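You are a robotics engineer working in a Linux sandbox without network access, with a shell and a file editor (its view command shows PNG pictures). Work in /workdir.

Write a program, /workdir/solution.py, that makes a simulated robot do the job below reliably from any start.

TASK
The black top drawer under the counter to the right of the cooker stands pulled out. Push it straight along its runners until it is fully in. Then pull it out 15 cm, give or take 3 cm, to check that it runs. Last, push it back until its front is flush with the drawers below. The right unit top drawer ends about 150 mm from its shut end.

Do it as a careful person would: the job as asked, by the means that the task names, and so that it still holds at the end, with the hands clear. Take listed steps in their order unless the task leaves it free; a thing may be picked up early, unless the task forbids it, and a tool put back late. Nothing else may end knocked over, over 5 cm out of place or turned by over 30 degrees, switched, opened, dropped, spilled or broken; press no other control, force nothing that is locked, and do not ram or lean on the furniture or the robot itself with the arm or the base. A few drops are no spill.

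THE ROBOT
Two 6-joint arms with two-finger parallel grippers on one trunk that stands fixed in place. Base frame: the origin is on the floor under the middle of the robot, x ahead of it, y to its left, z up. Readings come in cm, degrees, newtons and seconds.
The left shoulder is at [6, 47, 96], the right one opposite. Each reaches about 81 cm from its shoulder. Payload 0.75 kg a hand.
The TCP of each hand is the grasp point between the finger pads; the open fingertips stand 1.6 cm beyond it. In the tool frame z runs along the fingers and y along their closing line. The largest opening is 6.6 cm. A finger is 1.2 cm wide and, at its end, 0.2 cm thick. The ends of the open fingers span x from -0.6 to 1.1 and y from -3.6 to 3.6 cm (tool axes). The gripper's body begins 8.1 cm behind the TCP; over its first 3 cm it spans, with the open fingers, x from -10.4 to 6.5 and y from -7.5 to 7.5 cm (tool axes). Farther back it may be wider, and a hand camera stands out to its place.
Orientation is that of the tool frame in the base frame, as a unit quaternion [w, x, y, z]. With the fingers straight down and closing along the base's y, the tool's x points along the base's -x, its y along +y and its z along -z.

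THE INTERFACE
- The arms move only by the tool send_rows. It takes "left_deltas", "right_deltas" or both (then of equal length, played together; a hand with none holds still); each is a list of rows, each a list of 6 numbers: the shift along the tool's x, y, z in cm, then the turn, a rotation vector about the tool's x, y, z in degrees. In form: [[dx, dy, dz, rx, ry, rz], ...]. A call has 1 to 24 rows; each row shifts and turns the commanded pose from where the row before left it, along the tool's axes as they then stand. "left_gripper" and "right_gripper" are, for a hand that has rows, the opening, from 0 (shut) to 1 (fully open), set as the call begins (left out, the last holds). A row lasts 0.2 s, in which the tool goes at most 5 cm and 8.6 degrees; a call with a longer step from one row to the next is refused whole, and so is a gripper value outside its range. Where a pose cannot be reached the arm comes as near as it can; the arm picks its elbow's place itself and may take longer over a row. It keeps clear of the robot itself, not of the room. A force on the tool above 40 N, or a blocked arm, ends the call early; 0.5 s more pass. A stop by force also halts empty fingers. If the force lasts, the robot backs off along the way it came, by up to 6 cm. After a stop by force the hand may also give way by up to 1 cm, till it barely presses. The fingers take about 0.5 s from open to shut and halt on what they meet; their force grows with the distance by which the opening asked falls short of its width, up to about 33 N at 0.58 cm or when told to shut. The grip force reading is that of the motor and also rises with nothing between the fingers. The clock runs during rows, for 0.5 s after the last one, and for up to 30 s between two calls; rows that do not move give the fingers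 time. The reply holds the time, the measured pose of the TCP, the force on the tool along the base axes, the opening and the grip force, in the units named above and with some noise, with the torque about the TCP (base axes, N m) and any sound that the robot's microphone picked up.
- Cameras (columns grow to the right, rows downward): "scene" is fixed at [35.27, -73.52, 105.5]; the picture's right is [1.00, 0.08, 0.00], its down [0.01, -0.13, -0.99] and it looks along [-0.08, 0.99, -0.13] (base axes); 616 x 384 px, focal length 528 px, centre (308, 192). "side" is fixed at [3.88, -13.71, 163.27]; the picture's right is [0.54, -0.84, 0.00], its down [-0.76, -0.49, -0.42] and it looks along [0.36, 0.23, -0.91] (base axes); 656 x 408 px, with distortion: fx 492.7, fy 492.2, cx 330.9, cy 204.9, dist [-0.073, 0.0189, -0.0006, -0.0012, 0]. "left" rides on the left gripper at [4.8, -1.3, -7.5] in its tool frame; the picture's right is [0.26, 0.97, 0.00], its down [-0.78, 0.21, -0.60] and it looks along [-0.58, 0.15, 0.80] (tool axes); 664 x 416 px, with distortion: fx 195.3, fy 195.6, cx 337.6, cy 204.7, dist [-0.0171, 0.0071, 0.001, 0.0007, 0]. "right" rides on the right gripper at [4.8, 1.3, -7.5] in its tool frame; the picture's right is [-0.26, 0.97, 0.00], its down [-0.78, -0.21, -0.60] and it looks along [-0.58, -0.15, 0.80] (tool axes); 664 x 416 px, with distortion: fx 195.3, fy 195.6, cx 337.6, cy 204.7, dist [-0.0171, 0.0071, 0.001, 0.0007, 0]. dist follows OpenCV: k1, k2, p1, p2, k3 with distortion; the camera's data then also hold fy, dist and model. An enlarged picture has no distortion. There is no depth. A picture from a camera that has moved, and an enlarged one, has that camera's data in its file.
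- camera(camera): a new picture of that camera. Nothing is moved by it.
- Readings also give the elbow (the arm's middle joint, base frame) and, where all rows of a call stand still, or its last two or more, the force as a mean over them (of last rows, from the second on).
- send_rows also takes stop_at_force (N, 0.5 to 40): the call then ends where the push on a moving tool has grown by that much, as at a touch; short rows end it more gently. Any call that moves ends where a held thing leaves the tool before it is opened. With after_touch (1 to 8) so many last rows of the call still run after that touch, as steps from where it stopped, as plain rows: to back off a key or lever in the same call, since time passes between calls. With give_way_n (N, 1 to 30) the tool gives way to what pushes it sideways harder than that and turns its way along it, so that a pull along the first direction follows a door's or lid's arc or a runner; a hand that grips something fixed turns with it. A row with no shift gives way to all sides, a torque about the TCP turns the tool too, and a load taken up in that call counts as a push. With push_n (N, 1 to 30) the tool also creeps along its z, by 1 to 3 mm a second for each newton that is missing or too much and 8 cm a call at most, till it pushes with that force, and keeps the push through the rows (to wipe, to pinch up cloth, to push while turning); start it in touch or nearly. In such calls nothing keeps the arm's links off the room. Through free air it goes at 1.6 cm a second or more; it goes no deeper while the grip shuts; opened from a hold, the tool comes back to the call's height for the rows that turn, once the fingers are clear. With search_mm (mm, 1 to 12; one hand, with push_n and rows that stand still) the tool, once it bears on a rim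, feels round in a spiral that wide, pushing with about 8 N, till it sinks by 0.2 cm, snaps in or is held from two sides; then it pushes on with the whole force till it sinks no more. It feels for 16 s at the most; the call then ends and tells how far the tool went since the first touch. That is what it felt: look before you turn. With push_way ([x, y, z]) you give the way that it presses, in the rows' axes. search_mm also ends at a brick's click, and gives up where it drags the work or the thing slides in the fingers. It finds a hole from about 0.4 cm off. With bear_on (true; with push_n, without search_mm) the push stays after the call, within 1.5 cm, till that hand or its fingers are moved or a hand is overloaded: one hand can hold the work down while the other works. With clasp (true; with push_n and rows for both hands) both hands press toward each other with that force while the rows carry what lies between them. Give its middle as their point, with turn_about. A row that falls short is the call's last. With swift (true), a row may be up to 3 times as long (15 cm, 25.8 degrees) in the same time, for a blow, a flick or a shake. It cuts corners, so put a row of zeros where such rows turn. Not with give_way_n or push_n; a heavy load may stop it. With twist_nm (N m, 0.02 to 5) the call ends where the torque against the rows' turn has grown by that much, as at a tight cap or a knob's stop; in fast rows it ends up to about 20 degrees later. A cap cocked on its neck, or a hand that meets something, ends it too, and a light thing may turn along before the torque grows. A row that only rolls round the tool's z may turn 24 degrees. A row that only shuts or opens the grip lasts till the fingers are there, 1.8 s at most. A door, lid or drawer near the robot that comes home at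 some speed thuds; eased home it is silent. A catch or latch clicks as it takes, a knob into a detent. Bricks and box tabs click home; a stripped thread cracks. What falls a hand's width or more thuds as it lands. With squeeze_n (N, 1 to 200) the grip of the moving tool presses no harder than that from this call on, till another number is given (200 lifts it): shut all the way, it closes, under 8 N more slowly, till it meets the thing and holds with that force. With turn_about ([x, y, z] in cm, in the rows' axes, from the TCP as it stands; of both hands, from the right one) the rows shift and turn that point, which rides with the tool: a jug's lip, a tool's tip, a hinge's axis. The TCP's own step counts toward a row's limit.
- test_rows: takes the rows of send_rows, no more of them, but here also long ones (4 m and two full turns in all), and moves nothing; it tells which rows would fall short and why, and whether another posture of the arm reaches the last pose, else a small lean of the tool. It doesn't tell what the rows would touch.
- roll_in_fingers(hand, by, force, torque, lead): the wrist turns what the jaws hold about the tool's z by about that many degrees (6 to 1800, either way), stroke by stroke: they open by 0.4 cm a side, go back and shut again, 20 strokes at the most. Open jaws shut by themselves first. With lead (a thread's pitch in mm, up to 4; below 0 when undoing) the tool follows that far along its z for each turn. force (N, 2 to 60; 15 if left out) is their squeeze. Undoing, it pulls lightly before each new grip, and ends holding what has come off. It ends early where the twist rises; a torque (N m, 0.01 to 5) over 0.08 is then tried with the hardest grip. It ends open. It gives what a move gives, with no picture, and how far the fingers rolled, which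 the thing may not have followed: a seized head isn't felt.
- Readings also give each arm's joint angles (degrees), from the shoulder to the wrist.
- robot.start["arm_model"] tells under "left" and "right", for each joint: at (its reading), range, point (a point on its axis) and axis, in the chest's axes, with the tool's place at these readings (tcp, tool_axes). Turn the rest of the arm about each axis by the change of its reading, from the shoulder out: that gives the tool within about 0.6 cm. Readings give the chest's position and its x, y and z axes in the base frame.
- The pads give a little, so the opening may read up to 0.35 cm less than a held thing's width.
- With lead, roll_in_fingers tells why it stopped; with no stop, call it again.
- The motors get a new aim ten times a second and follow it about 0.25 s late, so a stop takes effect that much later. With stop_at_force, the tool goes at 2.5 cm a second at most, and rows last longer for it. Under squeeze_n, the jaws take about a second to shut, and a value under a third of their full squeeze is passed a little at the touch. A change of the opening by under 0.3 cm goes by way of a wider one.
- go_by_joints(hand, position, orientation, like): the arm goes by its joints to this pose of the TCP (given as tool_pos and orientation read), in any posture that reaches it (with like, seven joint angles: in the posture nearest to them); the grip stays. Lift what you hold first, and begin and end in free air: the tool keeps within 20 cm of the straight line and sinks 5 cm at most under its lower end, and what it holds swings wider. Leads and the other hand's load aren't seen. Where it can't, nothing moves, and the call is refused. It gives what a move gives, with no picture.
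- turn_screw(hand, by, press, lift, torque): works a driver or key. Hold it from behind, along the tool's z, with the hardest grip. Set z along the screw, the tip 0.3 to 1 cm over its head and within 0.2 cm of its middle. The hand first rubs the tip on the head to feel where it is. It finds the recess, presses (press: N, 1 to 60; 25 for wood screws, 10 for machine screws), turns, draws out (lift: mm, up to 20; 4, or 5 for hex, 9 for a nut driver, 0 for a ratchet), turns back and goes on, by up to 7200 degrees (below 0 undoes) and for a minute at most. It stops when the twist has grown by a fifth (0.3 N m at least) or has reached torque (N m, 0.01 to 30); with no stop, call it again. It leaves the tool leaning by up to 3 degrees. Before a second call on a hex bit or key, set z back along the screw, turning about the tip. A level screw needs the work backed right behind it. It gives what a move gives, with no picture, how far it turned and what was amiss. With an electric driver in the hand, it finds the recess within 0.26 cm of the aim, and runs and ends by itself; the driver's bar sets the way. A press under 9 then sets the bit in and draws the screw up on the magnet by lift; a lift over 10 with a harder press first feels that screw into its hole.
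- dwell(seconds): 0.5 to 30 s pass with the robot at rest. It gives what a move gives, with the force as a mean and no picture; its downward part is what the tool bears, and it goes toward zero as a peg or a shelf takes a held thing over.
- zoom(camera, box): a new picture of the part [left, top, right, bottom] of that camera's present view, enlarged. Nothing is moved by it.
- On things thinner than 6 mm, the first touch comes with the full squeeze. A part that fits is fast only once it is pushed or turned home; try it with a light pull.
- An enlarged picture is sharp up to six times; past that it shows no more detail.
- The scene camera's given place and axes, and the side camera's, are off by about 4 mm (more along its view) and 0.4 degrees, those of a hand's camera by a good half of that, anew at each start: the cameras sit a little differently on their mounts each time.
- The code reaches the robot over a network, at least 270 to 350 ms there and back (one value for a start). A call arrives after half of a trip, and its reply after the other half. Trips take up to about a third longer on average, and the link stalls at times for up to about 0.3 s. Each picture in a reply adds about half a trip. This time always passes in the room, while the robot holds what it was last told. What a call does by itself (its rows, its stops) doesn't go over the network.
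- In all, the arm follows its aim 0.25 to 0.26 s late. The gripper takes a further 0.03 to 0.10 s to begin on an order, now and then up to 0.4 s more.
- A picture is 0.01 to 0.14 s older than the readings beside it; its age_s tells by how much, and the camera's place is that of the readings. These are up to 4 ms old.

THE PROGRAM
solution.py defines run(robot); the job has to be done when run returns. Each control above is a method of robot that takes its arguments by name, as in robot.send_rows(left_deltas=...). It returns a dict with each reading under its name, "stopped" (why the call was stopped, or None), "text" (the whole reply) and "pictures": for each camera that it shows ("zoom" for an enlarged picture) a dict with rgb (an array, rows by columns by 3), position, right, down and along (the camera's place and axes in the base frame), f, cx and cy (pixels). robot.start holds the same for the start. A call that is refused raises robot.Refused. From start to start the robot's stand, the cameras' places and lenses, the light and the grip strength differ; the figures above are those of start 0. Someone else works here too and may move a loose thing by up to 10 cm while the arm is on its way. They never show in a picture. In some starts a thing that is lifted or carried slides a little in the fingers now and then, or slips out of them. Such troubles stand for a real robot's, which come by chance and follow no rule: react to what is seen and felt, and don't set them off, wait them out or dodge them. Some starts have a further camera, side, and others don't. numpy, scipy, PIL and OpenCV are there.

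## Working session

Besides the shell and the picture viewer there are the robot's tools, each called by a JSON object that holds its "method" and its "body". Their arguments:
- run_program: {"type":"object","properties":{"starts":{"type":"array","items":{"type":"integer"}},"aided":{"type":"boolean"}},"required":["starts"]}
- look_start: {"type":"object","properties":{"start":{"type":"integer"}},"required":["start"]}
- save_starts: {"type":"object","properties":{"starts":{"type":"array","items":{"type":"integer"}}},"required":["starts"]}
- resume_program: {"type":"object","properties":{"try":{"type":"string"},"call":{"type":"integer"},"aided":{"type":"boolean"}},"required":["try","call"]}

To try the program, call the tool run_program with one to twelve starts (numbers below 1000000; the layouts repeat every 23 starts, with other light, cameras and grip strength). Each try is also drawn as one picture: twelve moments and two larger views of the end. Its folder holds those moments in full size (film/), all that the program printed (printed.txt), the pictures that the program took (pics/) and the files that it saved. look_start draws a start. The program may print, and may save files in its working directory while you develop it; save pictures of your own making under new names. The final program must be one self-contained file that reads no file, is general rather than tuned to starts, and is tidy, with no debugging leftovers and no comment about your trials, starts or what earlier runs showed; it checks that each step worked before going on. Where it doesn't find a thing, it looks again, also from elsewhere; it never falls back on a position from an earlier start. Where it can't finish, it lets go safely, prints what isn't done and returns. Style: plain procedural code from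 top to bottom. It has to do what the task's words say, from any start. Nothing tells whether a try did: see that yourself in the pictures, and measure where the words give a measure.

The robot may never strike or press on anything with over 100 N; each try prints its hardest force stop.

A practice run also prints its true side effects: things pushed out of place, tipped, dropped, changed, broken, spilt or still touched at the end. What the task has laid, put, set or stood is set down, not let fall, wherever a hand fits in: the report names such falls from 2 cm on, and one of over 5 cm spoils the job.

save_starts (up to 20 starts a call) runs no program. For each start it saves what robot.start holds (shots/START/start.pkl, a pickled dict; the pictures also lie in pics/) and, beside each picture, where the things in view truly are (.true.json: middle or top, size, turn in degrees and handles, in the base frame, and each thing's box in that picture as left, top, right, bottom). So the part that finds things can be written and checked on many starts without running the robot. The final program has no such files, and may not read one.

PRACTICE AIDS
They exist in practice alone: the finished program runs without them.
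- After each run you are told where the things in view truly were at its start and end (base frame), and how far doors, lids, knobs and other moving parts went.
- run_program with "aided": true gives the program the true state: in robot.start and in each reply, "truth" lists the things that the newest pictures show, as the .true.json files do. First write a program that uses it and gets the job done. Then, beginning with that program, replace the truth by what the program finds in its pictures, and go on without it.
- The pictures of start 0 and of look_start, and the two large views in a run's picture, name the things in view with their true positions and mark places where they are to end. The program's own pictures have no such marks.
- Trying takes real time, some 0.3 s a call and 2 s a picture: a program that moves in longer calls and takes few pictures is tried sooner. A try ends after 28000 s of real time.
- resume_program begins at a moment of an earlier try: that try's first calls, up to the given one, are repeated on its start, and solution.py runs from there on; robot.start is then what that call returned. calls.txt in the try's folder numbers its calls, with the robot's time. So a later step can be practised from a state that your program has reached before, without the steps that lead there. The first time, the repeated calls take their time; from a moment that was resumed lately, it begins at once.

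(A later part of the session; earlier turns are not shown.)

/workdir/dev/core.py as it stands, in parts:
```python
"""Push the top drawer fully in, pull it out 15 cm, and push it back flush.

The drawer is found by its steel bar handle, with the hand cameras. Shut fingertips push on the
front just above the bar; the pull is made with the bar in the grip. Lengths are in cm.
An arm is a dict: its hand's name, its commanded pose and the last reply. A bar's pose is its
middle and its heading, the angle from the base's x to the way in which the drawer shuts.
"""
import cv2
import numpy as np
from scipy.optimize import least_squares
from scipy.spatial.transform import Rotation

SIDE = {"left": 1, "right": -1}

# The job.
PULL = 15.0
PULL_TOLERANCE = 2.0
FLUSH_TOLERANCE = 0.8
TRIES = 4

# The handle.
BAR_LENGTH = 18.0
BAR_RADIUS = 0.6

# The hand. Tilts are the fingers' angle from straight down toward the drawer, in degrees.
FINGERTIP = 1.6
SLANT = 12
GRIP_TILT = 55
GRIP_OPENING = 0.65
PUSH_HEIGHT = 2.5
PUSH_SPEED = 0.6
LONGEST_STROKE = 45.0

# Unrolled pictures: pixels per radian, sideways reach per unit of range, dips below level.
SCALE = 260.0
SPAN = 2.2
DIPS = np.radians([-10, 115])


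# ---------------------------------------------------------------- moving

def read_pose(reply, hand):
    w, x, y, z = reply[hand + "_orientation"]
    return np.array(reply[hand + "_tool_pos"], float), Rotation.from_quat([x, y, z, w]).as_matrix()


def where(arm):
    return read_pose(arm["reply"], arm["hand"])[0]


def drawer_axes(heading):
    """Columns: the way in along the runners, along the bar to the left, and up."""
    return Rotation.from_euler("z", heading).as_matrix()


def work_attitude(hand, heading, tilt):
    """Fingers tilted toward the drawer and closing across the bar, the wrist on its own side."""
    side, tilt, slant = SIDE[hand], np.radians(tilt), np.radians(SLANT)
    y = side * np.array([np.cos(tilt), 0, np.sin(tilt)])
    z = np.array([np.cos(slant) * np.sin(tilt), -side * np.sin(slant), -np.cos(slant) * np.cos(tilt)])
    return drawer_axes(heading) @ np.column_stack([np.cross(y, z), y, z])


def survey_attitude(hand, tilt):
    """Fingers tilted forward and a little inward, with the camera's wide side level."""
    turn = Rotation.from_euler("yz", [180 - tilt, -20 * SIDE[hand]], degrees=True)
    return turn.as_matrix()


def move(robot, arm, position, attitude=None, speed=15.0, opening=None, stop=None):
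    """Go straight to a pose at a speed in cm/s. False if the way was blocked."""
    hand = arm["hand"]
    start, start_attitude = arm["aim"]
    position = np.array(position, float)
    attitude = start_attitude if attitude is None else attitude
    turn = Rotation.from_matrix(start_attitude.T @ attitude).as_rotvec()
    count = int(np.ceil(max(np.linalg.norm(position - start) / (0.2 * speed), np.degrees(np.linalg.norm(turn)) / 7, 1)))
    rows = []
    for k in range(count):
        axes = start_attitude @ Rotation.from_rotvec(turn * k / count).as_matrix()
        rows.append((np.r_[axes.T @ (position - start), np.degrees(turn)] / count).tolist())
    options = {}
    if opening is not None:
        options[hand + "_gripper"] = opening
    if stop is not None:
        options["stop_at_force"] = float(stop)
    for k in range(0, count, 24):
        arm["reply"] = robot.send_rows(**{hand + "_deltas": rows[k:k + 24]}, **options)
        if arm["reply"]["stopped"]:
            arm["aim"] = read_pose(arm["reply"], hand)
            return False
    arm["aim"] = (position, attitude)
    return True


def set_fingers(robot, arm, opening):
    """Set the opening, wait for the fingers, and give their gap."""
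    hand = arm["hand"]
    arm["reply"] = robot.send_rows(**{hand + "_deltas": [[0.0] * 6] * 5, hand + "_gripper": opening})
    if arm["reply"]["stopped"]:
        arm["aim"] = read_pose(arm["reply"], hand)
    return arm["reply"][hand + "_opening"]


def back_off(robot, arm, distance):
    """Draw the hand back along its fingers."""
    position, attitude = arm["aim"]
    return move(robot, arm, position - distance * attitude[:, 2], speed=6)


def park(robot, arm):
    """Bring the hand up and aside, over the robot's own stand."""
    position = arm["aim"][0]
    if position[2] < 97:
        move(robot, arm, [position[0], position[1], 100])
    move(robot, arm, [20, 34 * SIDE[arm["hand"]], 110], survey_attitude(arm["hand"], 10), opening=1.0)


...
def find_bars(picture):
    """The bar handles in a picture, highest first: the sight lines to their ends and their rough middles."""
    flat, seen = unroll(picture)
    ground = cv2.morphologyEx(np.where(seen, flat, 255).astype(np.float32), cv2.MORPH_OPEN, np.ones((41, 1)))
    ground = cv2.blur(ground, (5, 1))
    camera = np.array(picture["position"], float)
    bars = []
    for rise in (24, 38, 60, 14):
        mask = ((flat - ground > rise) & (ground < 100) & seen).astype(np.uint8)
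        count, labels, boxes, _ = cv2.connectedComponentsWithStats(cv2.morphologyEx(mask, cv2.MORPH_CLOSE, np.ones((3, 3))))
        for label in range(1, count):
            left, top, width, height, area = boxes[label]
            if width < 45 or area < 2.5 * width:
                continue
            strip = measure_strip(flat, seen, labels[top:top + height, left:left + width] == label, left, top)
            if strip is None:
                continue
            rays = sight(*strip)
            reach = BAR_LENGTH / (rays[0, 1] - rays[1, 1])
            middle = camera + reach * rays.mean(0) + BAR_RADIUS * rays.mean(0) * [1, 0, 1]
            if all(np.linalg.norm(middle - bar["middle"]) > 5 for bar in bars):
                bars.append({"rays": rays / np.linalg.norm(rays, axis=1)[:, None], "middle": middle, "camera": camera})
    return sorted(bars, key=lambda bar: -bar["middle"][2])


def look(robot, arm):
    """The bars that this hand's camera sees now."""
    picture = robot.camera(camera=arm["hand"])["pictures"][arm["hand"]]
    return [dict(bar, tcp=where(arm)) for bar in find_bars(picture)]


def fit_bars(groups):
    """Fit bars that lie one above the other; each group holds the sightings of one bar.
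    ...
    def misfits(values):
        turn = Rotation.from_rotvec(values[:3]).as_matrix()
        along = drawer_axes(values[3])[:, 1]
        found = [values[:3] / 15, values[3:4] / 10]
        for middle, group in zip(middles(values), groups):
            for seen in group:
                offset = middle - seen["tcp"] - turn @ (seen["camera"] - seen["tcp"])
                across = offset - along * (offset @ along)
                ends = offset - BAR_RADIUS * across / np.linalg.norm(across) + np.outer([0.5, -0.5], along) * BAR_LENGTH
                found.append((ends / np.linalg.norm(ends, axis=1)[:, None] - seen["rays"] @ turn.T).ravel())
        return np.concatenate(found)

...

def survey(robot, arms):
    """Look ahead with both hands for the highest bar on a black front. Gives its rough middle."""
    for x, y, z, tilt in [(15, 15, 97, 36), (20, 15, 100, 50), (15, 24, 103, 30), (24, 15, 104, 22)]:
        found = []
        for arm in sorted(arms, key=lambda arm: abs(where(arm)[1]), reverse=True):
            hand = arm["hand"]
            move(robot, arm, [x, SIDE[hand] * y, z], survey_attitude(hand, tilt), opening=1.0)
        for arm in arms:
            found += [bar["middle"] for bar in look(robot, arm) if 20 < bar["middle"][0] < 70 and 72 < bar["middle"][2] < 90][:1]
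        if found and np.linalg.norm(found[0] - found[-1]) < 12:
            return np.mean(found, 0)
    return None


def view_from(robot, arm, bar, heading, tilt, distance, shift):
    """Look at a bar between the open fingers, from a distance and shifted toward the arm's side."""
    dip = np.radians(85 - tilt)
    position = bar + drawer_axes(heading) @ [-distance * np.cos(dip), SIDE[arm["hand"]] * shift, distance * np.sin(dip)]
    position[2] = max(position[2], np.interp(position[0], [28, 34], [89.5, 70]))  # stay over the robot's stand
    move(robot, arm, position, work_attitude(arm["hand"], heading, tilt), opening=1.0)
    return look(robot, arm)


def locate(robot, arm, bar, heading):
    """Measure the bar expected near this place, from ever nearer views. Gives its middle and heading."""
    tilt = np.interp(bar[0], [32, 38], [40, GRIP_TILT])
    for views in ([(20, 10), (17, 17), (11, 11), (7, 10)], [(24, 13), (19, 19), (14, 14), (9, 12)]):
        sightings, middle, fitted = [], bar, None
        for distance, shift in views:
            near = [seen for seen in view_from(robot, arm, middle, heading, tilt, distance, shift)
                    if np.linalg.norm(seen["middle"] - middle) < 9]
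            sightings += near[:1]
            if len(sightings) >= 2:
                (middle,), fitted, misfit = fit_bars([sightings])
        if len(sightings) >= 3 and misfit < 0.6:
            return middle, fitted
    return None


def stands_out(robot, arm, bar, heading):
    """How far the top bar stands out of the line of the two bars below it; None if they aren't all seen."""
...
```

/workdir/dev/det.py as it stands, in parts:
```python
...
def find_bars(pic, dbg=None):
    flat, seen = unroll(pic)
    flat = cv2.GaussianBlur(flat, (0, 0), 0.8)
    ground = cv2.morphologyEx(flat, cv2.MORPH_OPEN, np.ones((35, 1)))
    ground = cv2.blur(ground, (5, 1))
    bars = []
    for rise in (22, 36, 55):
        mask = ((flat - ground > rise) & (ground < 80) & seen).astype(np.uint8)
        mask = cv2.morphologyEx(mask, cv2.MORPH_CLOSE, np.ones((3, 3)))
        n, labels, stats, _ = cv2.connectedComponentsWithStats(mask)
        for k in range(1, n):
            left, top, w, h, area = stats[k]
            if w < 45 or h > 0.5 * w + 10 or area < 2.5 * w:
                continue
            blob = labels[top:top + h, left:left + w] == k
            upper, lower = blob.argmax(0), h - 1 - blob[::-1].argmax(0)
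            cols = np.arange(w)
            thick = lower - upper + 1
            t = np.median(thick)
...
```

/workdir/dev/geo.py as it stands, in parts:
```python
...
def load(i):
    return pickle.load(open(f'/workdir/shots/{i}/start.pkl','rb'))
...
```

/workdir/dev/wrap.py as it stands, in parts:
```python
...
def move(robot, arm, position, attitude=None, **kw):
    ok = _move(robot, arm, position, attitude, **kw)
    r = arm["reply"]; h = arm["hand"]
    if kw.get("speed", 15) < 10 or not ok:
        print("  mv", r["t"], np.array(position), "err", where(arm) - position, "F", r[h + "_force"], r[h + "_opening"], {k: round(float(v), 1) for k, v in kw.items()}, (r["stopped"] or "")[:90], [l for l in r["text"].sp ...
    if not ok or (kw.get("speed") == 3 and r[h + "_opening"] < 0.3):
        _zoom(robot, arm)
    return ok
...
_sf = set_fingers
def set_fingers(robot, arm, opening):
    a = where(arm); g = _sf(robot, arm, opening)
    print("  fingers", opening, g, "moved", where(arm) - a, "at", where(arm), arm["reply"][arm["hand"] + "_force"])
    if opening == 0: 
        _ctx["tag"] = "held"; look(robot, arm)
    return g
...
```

View /workdir/dev/held.png

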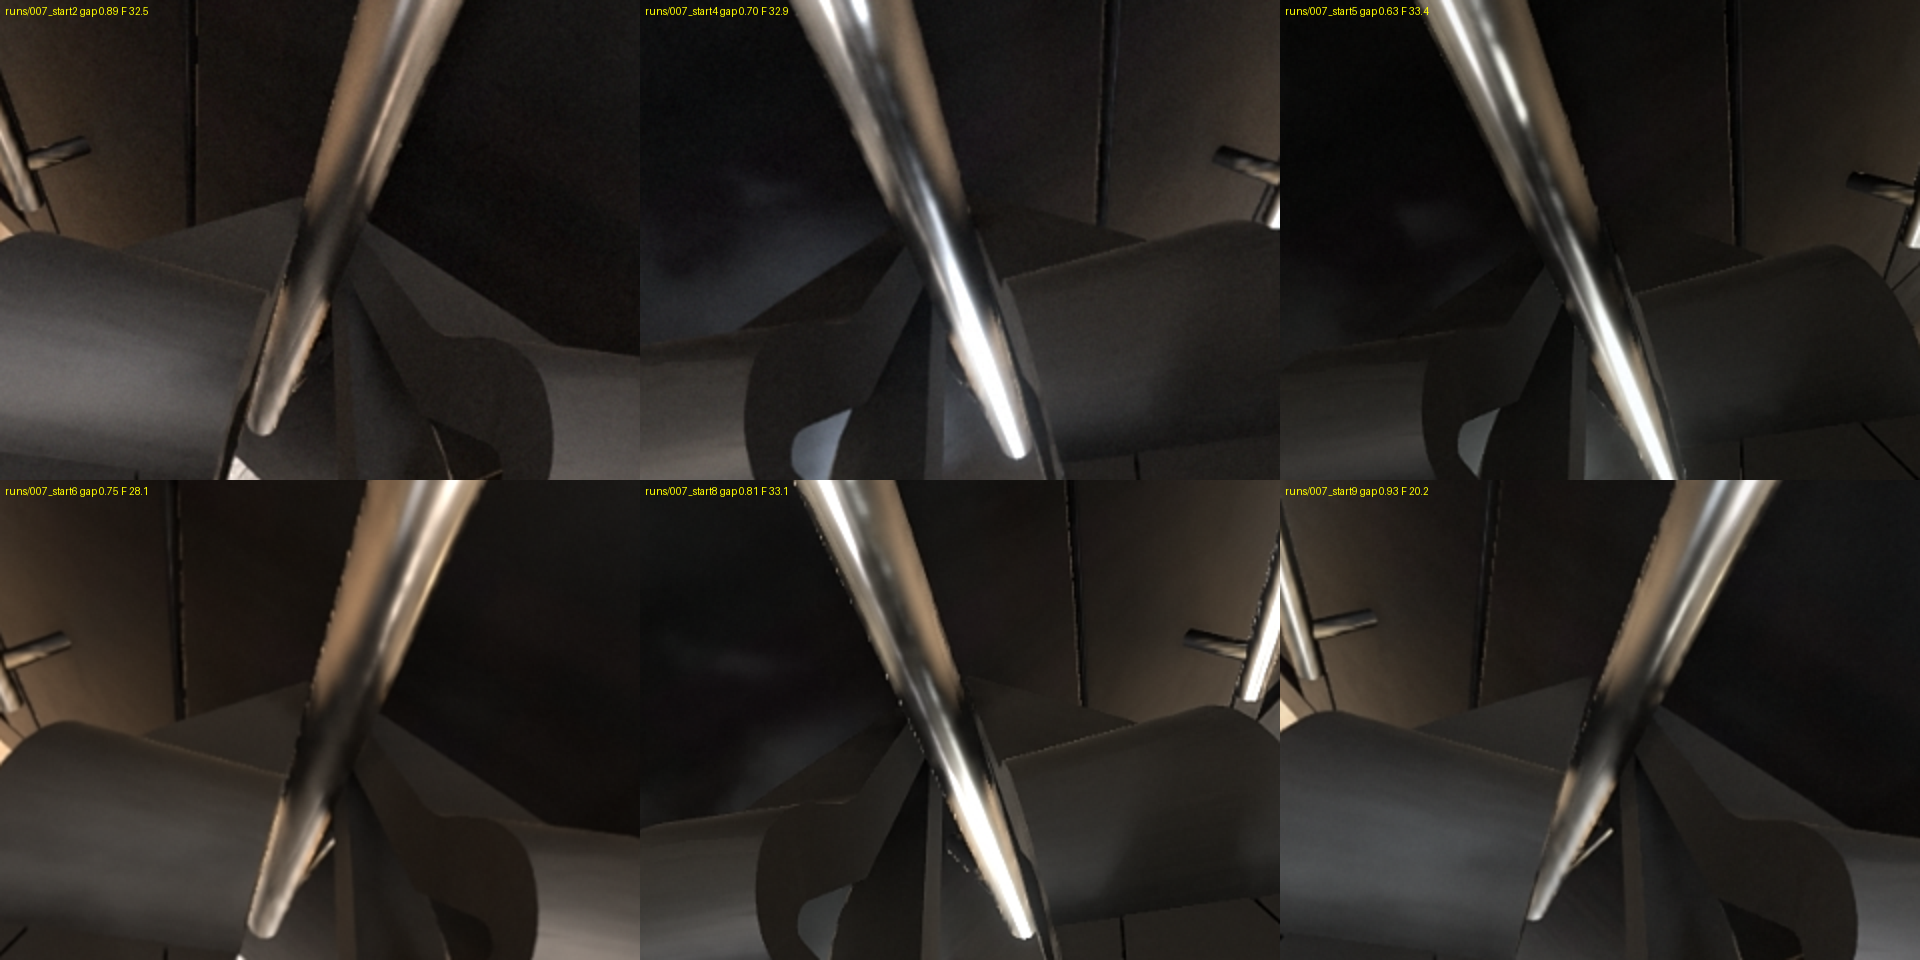

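View /workdir/runs/007_start5/film.png

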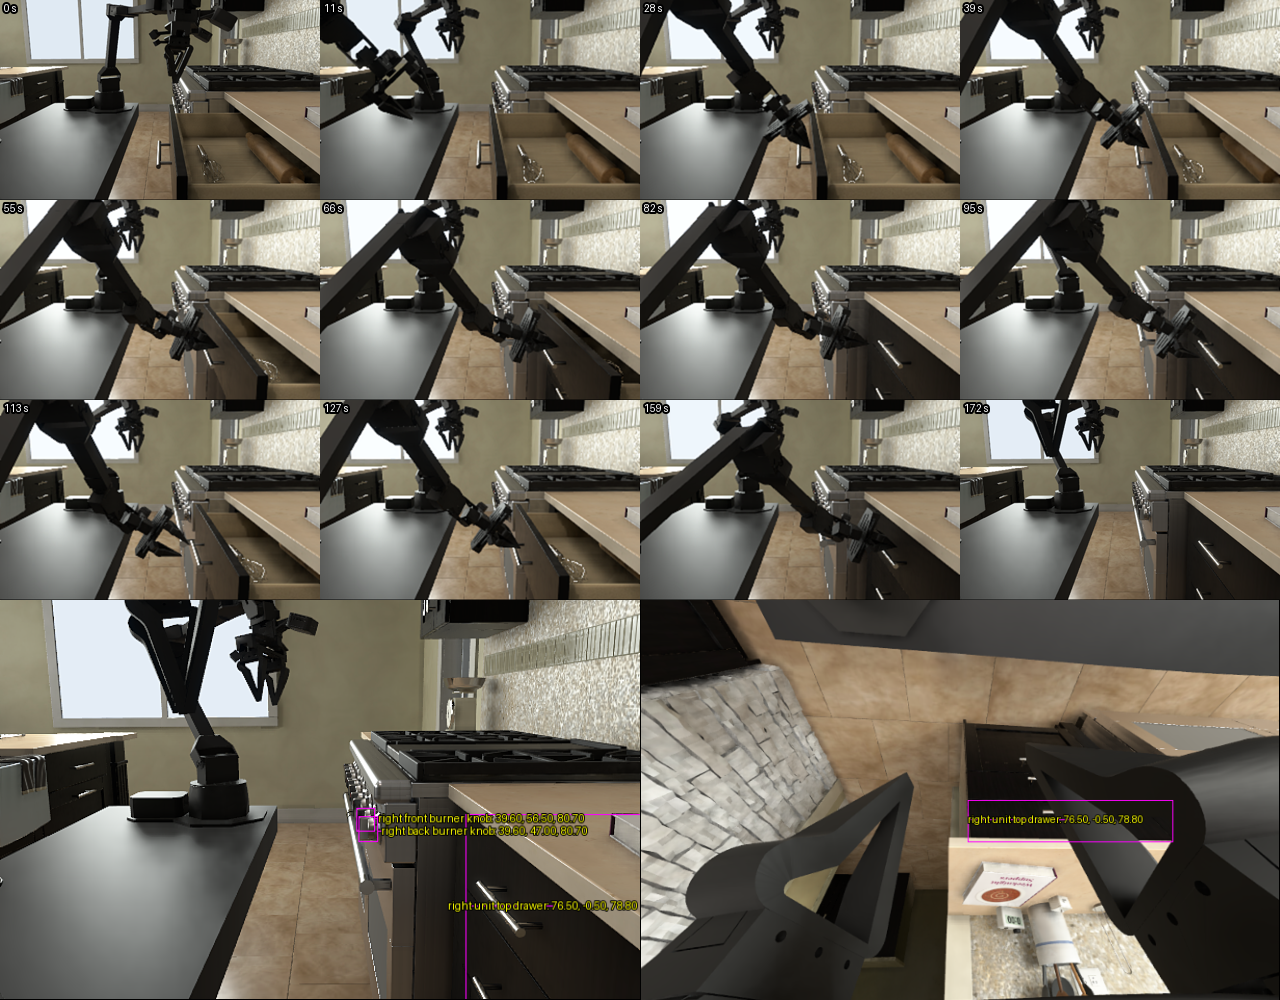

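```bash
cd /workdir; cat dev/geo.py; cat > dev/held2.py <<'E'
import pickle,sys,numpy as np,cv2
from PIL import Image,ImageDraw
from scipy.spatial.transform import Rotation as R
from scipy.optimize import differential_evolution
from scipy.ndimage import map_coordinates,gaussian_filter
def proj(p,P):
    d=(P-np.array(p['position']))@np.array([p['right'],p['down'],p['along']]).T
    a,b=d[:,0]/d[:,2],d[:,1]/d[:,2];k1,k2,p1,p2,k3=p['dist'];rr=a*a+b*b;g=1+rr*(k1+rr*k2)
    return np.c_[p['cx']+p['f']*(a*g+2*p1*a*b+p2*(rr+2*a*a)),p['cy']+p['fy']*(b*g+p1*(rr+2*b*b)+2*p2*a*b)]
ims=[]
for d in sys.argv[1:]:
    log=pickle.load(open(d+'/log.pkl','rb'))
    for tag,cam,r,last in log:
        if tag!='held': continue
        p=r['pictures'][cam];w,x,y,z=last[cam+'_orientation'];A=R.from_quat([x,y,z,w]).as_matrix();T=np.array(last[cam+'_tool_pos'])
        g=np.log(gaussian_filter(np.asarray(p['rgb'],float).mean(2),.6)+15);C=np.array(p['position'])
        def edges(v,rad):
            o=T+A@[0,v[0],v[1]];u=A@np.array([1,v[2],v[3]]);u/=np.linalg.norm(u)
            n=o-C;n-=u*(n@u);D=np.linalg.norm(n);n/=D;s=np.cross(u,n);t=np.linspace(-8,4,60)[:,None]
            c=rad/D
            return [proj(p,o+t*u+rad*(-c*n+k*np.sqrt(1-c*c)*s)) for k in(1,-1)]
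        def cost(v):
            s=0
            for a,b in zip(edges(v,.54),edges(v,.66)):
                s+=np.clip(map_coordinates(g,a.T[::-1],order=1,mode='nearest')-map_coordinates(g,b.T[::-1],order=1,mode='nearest'),-.5,.5).mean()
            return -s
        f=differential_evolution(cost,[(-.6,.6),(-2,2),(-.2,.2),(-.45,.45)],seed=1,popsize=30,tol=1e-3)
        print(d,cam,'gap',last[cam+'_opening'],'bar y,z in tool',f.x.round(2),round(f.fun,2))
        im=Image.fromarray(np.asarray(p['rgb']).astype('uint8')).crop((180,60,500,300)).resize((640,480));dr=ImageDraw.Draw(im)
        for e in edges(f.x,.6): dr.line([tuple(q) for q in (e+.5-[180,60])*2],fill='lime')
        for q in (proj(p,np.array([T,T+A@[0,0,1.6]]))+.5-[180,60])*2: dr.ellipse([q[0]-3,q[1]-3,q[0]+3,q[1]+3],fill='red')
        ims.append(im);break
W=Image.new('RGB',(640*3,480*2))
for i,im in enumerate(ims[:6]): W.paste(im,(640*(i%3),480*(i//3)))
W.save('dev/held.png')
E
python dev/held2.py runs/007_start{2,4,5,6,8,9} runs/005_start{1,3}
```

```text
import pickle, json, numpy as np, cv2
def load(i):
    return pickle.load(open(f'/workdir/shots/{i}/start.pkl','rb'))
def truth(i):
    for t in json.load(open(f'/workdir/shots/{i}/pics/000_scene.true.json'))['things']:
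        if t['name']=='right unit top drawer': return t
def KR(p):
    K=np.array([[p['f'],0,p['cx']],[0,p.get('fy',p['f']),p['cy']],[0,0,1.]])
    R=np.array([p['right'],p['down'],p['along']],float)
    return K,R,np.array(p.get('dist',np.zeros(5)),float)
def proj(p,X):
    K,R,d=KR(p)
    Xc=(np.atleast_2d(X)-np.array(p['position']))@R.T
    return cv2.projectPoints(Xc.astype(float),np.zeros(3),np.zeros(3),K,d)[0].reshape(-1,2)
def ray(p,uv):
    K,R,d=KR(p)
    n=cv2.undistortPoints(np.array(uv,float).reshape(-1,1,2),K,d).reshape(-1,2)
    v=np.c_[n,np.ones(len(n))]@R
    return v/np.linalg.norm(v,axis=1)[:,None]
def onplane(p,uv,ax,val):
    v=ray(p,uv); o=np.array(p['position'])
    return o+v*((val-o[ax])/v[:,ax])[:,None]
runs/007_start2 left gap 0.89 bar y,z in tool [-0.09 -0.93 -0.02 -0.24] -0.73
runs/007_start4 right gap 0.7 bar y,z in tool [ 0.1  -0.87 -0.01 -0.14] -0.71
runs/007_start5 right gap 0.63 bar y,z in tool [-0.07 -1.06 -0.01 -0.18] -0.71
runs/007_start6 left gap 0.75 bar y,z in tool [-0.02 -1.56 -0.03 -0.24] -0.72
runs/007_start8 right gap 0.81 bar y,z in tool [-0.07 -0.2  -0.02 -0.19] -0.8
runs/007_start9 left gap 0.93 bar y,z in tool [ 0.25 -0.03  0.01 -0.29] -0.54
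runs/005_start1 right gap 1.01 bar y,z in tool [-0.27  2.    0.05  0.03] -0.68
runs/005_start3 left gap 0.85 bar y,z in tool [ 0.12  0.08  0.03 -0.12] -0.7
```

View /workdir/dev/held.png

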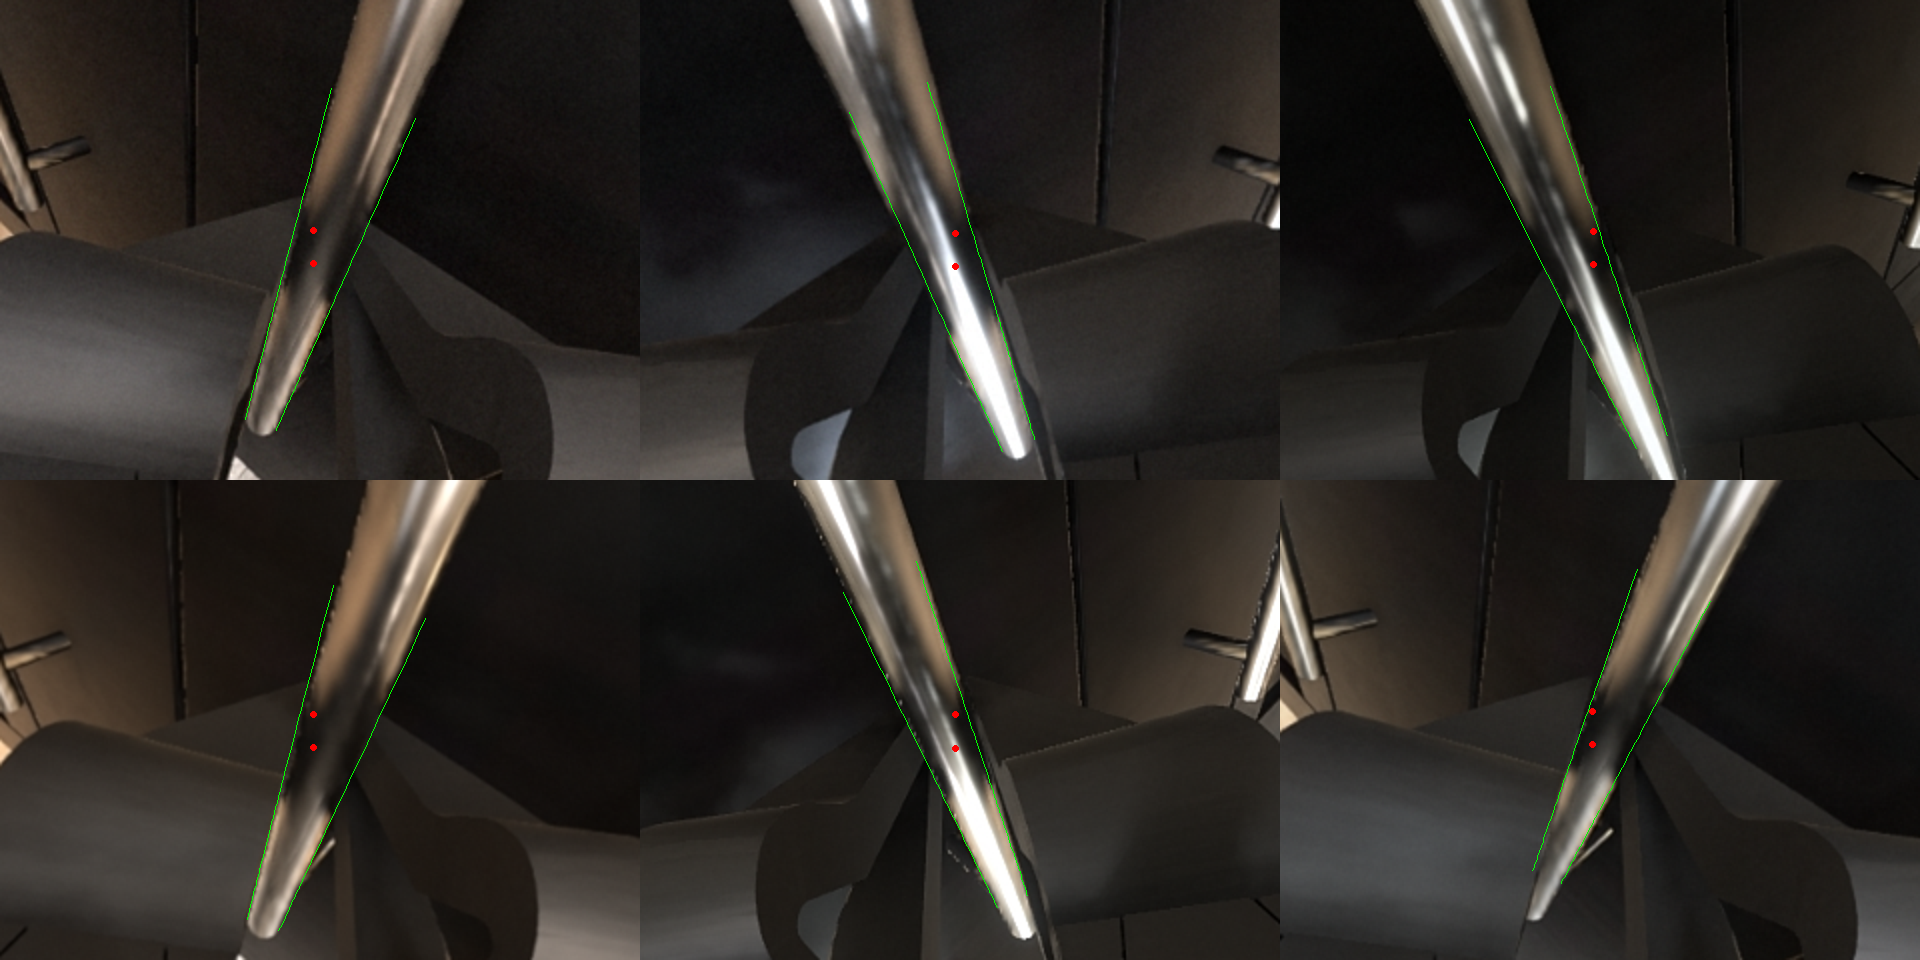

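```bash
cd /workdir; cp dev/core.py dev/core_v1.py; python - <<'E'
s=open('dev/core.py').read()
head_old=s[:s.index("# ---------------------------------------------------------------- moving")]
head='''"""Push the top drawer fully in, pull it out 15 cm, and push it back flush.

The drawer is found by its steel bar handle, with the hand cameras. Shut fingertips push on the
front just above the bar; the pull is made with the bar in the grip. Lengths are in cm.
An arm is a dict: its hand's name, its commanded pose and the last reply. A bar's pose is its
middle and its heading, the angle from the base's x to the way in which the drawer shuts.
"""
from itertools import combinations

import cv2
import numpy as np
from scipy.optimize import least_squares
from scipy.spatial.transform import Rotation

SIDE = {"left": 1, "right": -1}

# The job.
PULL = 15.0
PULL_TOLERANCE = 2.0
FLUSH_TOLERANCE = 0.5
TRIES = 4

# The handle, and the heights at which that of a drawer under a counter may be.
BAR_LENGTH = 18.0
BAR_RADIUS = 0.6
BAR_STANDOFF = 3.5
BAR_HEIGHTS = (72, 90)

# The hand. Tilts are the fingers' angle from straight down toward the drawer, in degrees.
FINGERTIP = 1.6
SLANT = 12
GRIP_TILT = 55
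GRIP_OPENING = 0.65
HELD_GAPS = (0.3, 1.8)
PUSH_HEIGHT = 2.5
PUSH_SPEED = 0.4
LONGEST_STROKE = 45.0

# Views: x, sideways, z and tilt for the survey; distance and sideways shift from a bar for the
# rest. The lowest height for a view, against its x, keeps the hand over the robot's own table.
SURVEY_VIEWS = [(15, 15, 97, 36), (20, 15, 100, 50), (15, 24, 103, 30), (24, 15, 104, 22)]
FAR_VIEWS = [(20, 10), (17, 17), (24, 13), (19, 19), (22, 7), (26, 18)]
NEAR_VIEWS = [(11, 11), (7, 10), (14, 14), (9, 12)]
LOWEST_VIEW = ([28, 34], [89.5, 70])

# Unrolled pictures: pixels per radian, sideways reach per unit of range, dips below level.
SCALE = 260.0
SPAN = 2.2
DIPS = np.radians([-10, 115])


'''
s=s.replace(head_old,head)
tail=s[s.index("def survey(robot, arms):"):]
new='''def survey(robot, arms):
    """Look ahead with both hands for the highest bar on a black front. Gives its rough middle."""
    for x, y, z, tilt in SURVEY_VIEWS:
        for arm in sorted(arms, key=lambda arm: abs(where(arm)[1]), reverse=True):
            hand = arm["hand"]
            move(robot, arm, [x, SIDE[hand] * y, z], survey_attitude(hand, tilt), opening=1.0)
        found = []
        for arm in arms:
            middles = [seen["middle"] for seen in look(robot, arm)]
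            found += [bar for bar in middles if 20 < bar[0] < 70 and BAR_HEIGHTS[0] < bar[2] < BAR_HEIGHTS[1]][:1]
        if found and np.linalg.norm(found[0] - found[-1]) < 12:
            return np.mean(found, 0)
    return None


def view_from(robot, arm, bar, heading, tilt, distance, shift):
    """Look at a bar between the open fingers, from a distance and shifted toward the arm's side."""
    hand, dip = arm["hand"], np.radians(85 - tilt)
    position = bar + drawer_axes(heading) @ [-distance * np.cos(dip), SIDE[hand] * shift, distance * np.sin(dip)]
    position[2] = max(position[2], np.interp(position[0], *LOWEST_VIEW))
    move(robot, arm, position, work_attitude(hand, heading, tilt), opening=1.0)
    return look(robot, arm)


def sight_bar(robot, arm, bar, heading, view):
    """The sighting nearest to the expected bar, which may have run some way along the runners; or None."""
    tilt = np.interp(bar[0], [32, 38], [40, GRIP_TILT])
    sightings = view_from(robot, arm, bar, heading, tilt, *view)
    strays = [np.linalg.norm((seen["middle"] - bar) @ drawer_axes(heading) / [24, 9, 7]) for seen in sightings]
    return sightings[np.argmin(strays)] if strays and min(strays) < 1 else None


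def locate(robot, arm, bar, heading):
    """Measure a bar from afar and, once two views agree, from near. Gives its middle and heading, or None."""
    sightings = []
    for view in FAR_VIEWS:
        seen = sight_bar(robot, arm, bar, heading, view)
        if seen is not None:
            sightings = sightings[-1:] + [seen]
            (middle,), fitted, misfit = fit_bars([sightings])
            if len(sightings) == 2 and misfit < 0.6:
                break
    else:
        return None
    for view in NEAR_VIEWS:
        seen = sight_bar(robot, arm, middle, heading, view)
        if seen is not None and fit_bars([sightings + [seen]])[2] < 0.6:
            sightings.append(seen)
            (middle,), fitted, _ = fit_bars([sightings])
        if len(sightings) == 4:
            break
    return (middle, fitted) if len(sightings) > 2 else None


def stands_out(robot, arm, bar, heading):
    """How far the top bar stands out of the line of the two bars below it; None if they aren't all seen."""
    for view in [(24, 26, 13), (32, 28, 15), (20, 28, 17), (28, 24, 9)]:
        column = view_from(robot, arm, bar - [0, 0, 5], heading, *view)
        column = [seen for seen in column if seen["middle"][2] < bar[2] + 7 and abs(seen["middle"][1] - bar[1]) < 12]
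        fits = [fit_bars([[seen] for seen in three]) for three in combinations(column, 3)]
        for (top, second, third), _, misfit in sorted(fits, key=lambda fit: fit[2]):
            if misfit < 0.3 and abs(top[2] - bar[2]) < 5 and second[2] - third[2] > 5:
                in_line = second + (second - third) * (top[2] - second[2]) / (second[2] - third[2])
                return in_line[0] - top[0]
    return None


# ---------------------------------------------------------------- working the drawer

def push_pose(hand, bar, heading, depth, height):
    """The pose with the fingertips this far in from a bar and this far above it.

    The hand is steep near the robot's own table and flat farther on, to pass under the counter's edge.
    """
    tip = bar + drawer_axes(heading) @ [depth, 0, height]
    attitude = work_attitude(hand, heading, np.interp(tip[0], [31, 46], [36, 68]))
    return tip - FINGERTIP * attitude[:, 2], attitude


def push_to_stop(robot, arm, bar, heading):
    """Ease the drawer in with shut fingertips until it resists twice in one place. Gives the stroke, or None."""
    hand, axes = arm["hand"], drawer_axes(heading)
    if not (move(robot, arm, *push_pose(hand, bar, heading, -4, PUSH_HEIGHT + 4), opening=0.0)
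            and move(robot, arm, *push_pose(hand, bar, heading, -1.5, PUSH_HEIGHT + 0.5), speed=6)):
        back_off(robot, arm, 6)
        return None
    height = PUSH_HEIGHT - (where(arm) - arm["aim"][0])[2]
    depth, last_stop = 1.0, -np.inf
    move(robot, arm, *push_pose(hand, bar, heading, depth, height), speed=3, stop=25)
    while depth < LONGEST_STROKE:
        # The reading holds the joints' friction, so the stop is set above what it already shows.
        stop = np.clip(21 + np.dot(arm["reply"][hand + "_force"], axes[:, 0]), 8, 20)
        depth += 4.5 * PUSH_SPEED
        if not move(robot, arm, *push_pose(hand, bar, heading, depth, height), speed=PUSH_SPEED, stop=stop):
            depth = (where(arm) + FINGERTIP * arm["aim"][1][:, 2] - bar) @ axes[:, 0]
            if depth - last_stop < 0.4:
                break
            last_stop = depth
    move(robot, arm, arm["aim"][0] + axes @ [-9, 0, 2], speed=8)
    return max(depth - BAR_STANDOFF, 0.0)


def push_home(robot, arm, bar, heading):
    """Push the drawer in until its bar is seen in line with those below. Gives the bar's rough middle, or None."""
    for _ in range(TRIES):
        stroke = push_to_stop(robot, arm, bar, heading)
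        if stroke is not None:
            bar = bar + drawer_axes(heading)[:, 0] * stroke
            out = stands_out(robot, arm, bar, heading)
            if out is not None and out < FLUSH_TOLERANCE:
                print(f"Pushed the drawer in to its stop; it is within {abs(out):.1f} cm of the drawers below.")
                return bar
        found = locate(robot, arm, bar, heading)
        if found is None:
            return None
        bar, heading = found
    return None


def holds_bar(arm):
    return HELD_GAPS[0] < arm["reply"][arm["hand"] + "_opening"] < HELD_GAPS[1]


def take_bar(robot, arm, bar, heading):
    """Shut the fingers on the bar's middle. True if it is between them."""
    attitude = work_attitude(arm["hand"], heading, GRIP_TILT)
    goal = bar + 0.3 * attitude[:, 2]
    if not move(robot, arm, goal - 5 * attitude[:, 2], attitude, speed=8, opening=GRIP_OPENING):
        return False
    for short in (2.5, 0):
        lag = arm["aim"][0] - where(arm)
        if not move(robot, arm, goal - short * attitude[:, 2] + lag, speed=2.5, stop=16):
            break
    set_fingers(robot, arm, 0.0)
    return holds_bar(arm)


def let_go(robot, arm):
    """Ease the arm's strain, open the fingers, and draw them off the bar."""
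    move(robot, arm, where(arm), speed=3)
    set_fingers(robot, arm, 0.55)
    back_off(robot, arm, 7)


def slide(robot, arm, heading, distance):
    """Draw the held bar out along the runners by a distance (in, if negative). Gives the hand's travel."""
    outward = -drawer_axes(heading)[:, 0]
    start, travel = where(arm), 0.0
    for _ in range(3):
        free = move(robot, arm, arm["aim"][0] + (distance - travel) * outward, speed=3.5)
        travel = (where(arm) - start) @ outward
        if not free or not holds_bar(arm) or abs(distance - travel) < 0.3:
            break
    return travel


def pull_out(robot, arm, bar, heading):
    """Pull the shut drawer out, let go, and see how far it stands out. Gives the bar's pose, or None."""
    found = locate(robot, arm, bar, heading)
    if found is None:
        return None
    shut, heading = found
    bar, out, inward = shut, 0.0, drawer_axes(heading)[:, 0]
    for _ in range(TRIES):
        if take_bar(robot, arm, bar, heading):
            bar = bar - inward * slide(robot, arm, heading, PULL - out)
        let_go(robot, arm)
        found = locate(robot, arm, bar, heading)
        if found is None:
            return None
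        bar = found[0]
        out = (shut - bar) @ inward
        if abs(out - PULL) < PULL_TOLERANCE:
            print(f"Pulled the drawer out; it stands {out:.1f} cm from its shut end.")
            return bar, heading
    return None


def do_job(robot, arms):
    """The steps in their order. Gives what is left undone, or None."""
    bar = survey(robot, arms)
    if bar is None:
        return "the drawer's handle was not found, so the drawer was neither shut nor pulled out"
    arm, idle = arms if bar[1] > 0 else arms[::-1]
    park(robot, idle)
    found = locate(robot, arm, bar, 0.0)
    if found is None:
        return "the drawer's handle could not be measured, so the drawer was neither shut nor pulled out"
    bar, heading = found

    bar = push_home(robot, arm, bar, heading)
    if bar is None:
        return "the drawer was not seen fully in, so it was not pulled out and pushed back"

    found = pull_out(robot, arm, bar, heading)
    if found is None:
        return "the drawer was not seen 15 cm out, so it was not pushed back"

    if push_home(robot, arm, *found) is None:
        return "the drawer was not seen flush with the drawers below at the end"
    return None


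def run(robot):
    arms = [{"hand": hand, "aim": read_pose(robot.start, hand), "reply": robot.start} for hand in SIDE]
    try:
        undone = do_job(robot, arms)
    except robot.Refused as refusal:
        undone = f"the steps not reported above, since a call was refused ({refusal})"
        for arm in arms:
            let_go(robot, arm)
    for arm in arms:
        park(robot, arm)
    print(f"Not done: {undone}." if undone else "Done: the drawer ran in, out and in again, and is flush.")
'''
s=s.replace(tail,new)
s=s.replace('''    """Set the opening, wait for the fingers, and give their gap."""''','''    """Set the opening and wait for the fingers."""''')
s=s.replace('''        arm["aim"] = read_pose(arm["reply"], hand)
    return arm["reply"][hand + "_opening"]
''','''        arm["aim"] = read_pose(arm["reply"], hand)
''')
s=s.replace("over the robot's own stand","over the robot's own table")
s=s.replace('''    count = int(np.ceil(max(np.linalg.norm(position - start) / (0.2 * speed), np.degrees(np.linalg.norm(turn)) / 7, 1)))
''','''    way, angle = np.linalg.norm(position - start), np.degrees(np.linalg.norm(turn))
    count = int(np.ceil(max(way / (0.2 * speed), angle / 7, 1)))
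''')
s=s.replace('''        count, labels, boxes, _ = cv2.connectedComponentsWithStats(cv2.morphologyEx(mask, cv2.MORPH_CLOSE, np.ones((3, 3))))
''','''        mask = cv2.morphologyEx(mask, cv2.MORPH_CLOSE, np.ones((3, 3)))
        count, labels, boxes, _ = cv2.connectedComponentsWithStats(mask)
''')
s=s.replace('''                bars.append({"rays": rays / np.linalg.norm(rays, axis=1)[:, None], "middle": middle, "camera": camera})
''','''                rays /= np.linalg.norm(rays, axis=1)[:, None]
                bars.append({"rays": rays, "middle": middle, "camera": camera})
''')
s=s.replace('''                ends = offset - BAR_RADIUS * across / np.linalg.norm(across) + np.outer([0.5, -0.5], along) * BAR_LENGTH
''','''                face = offset - BAR_RADIUS * across / np.linalg.norm(across)
                ends = face + np.outer([0.5, -0.5], along) * BAR_LENGTH
''')
open('dev/core.py','w').write(s)
w=open('dev/wrap.py').read()
w=w.replace('a = where(arm); g = _sf(robot, arm, opening)','a = where(arm); _sf(robot, arm, opening); g = arm["reply"][arm["hand"] + "_opening"]')
w=w.replace('''    if not ok or (kw.get("speed") == 3 and r[h + "_opening"] < 0.3):
''','''    if not ok:
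''')
w=w.replace('if kw.get("speed", 15) < 10 or not ok:','if 1 < kw.get("speed", 15) < 10 or not ok or "heard" in r["text"]:')
open('dev/wrap.py','w').write(w)
E
awk 'length>120{print FILENAME": "FNR": "length}' dev/core.py; python -m pyflakes dev/core.py 2>/dev/null; cat dev/core.py dev/wrap.py > solution.py; python -c "import solution"
```

```text
(no output)
```

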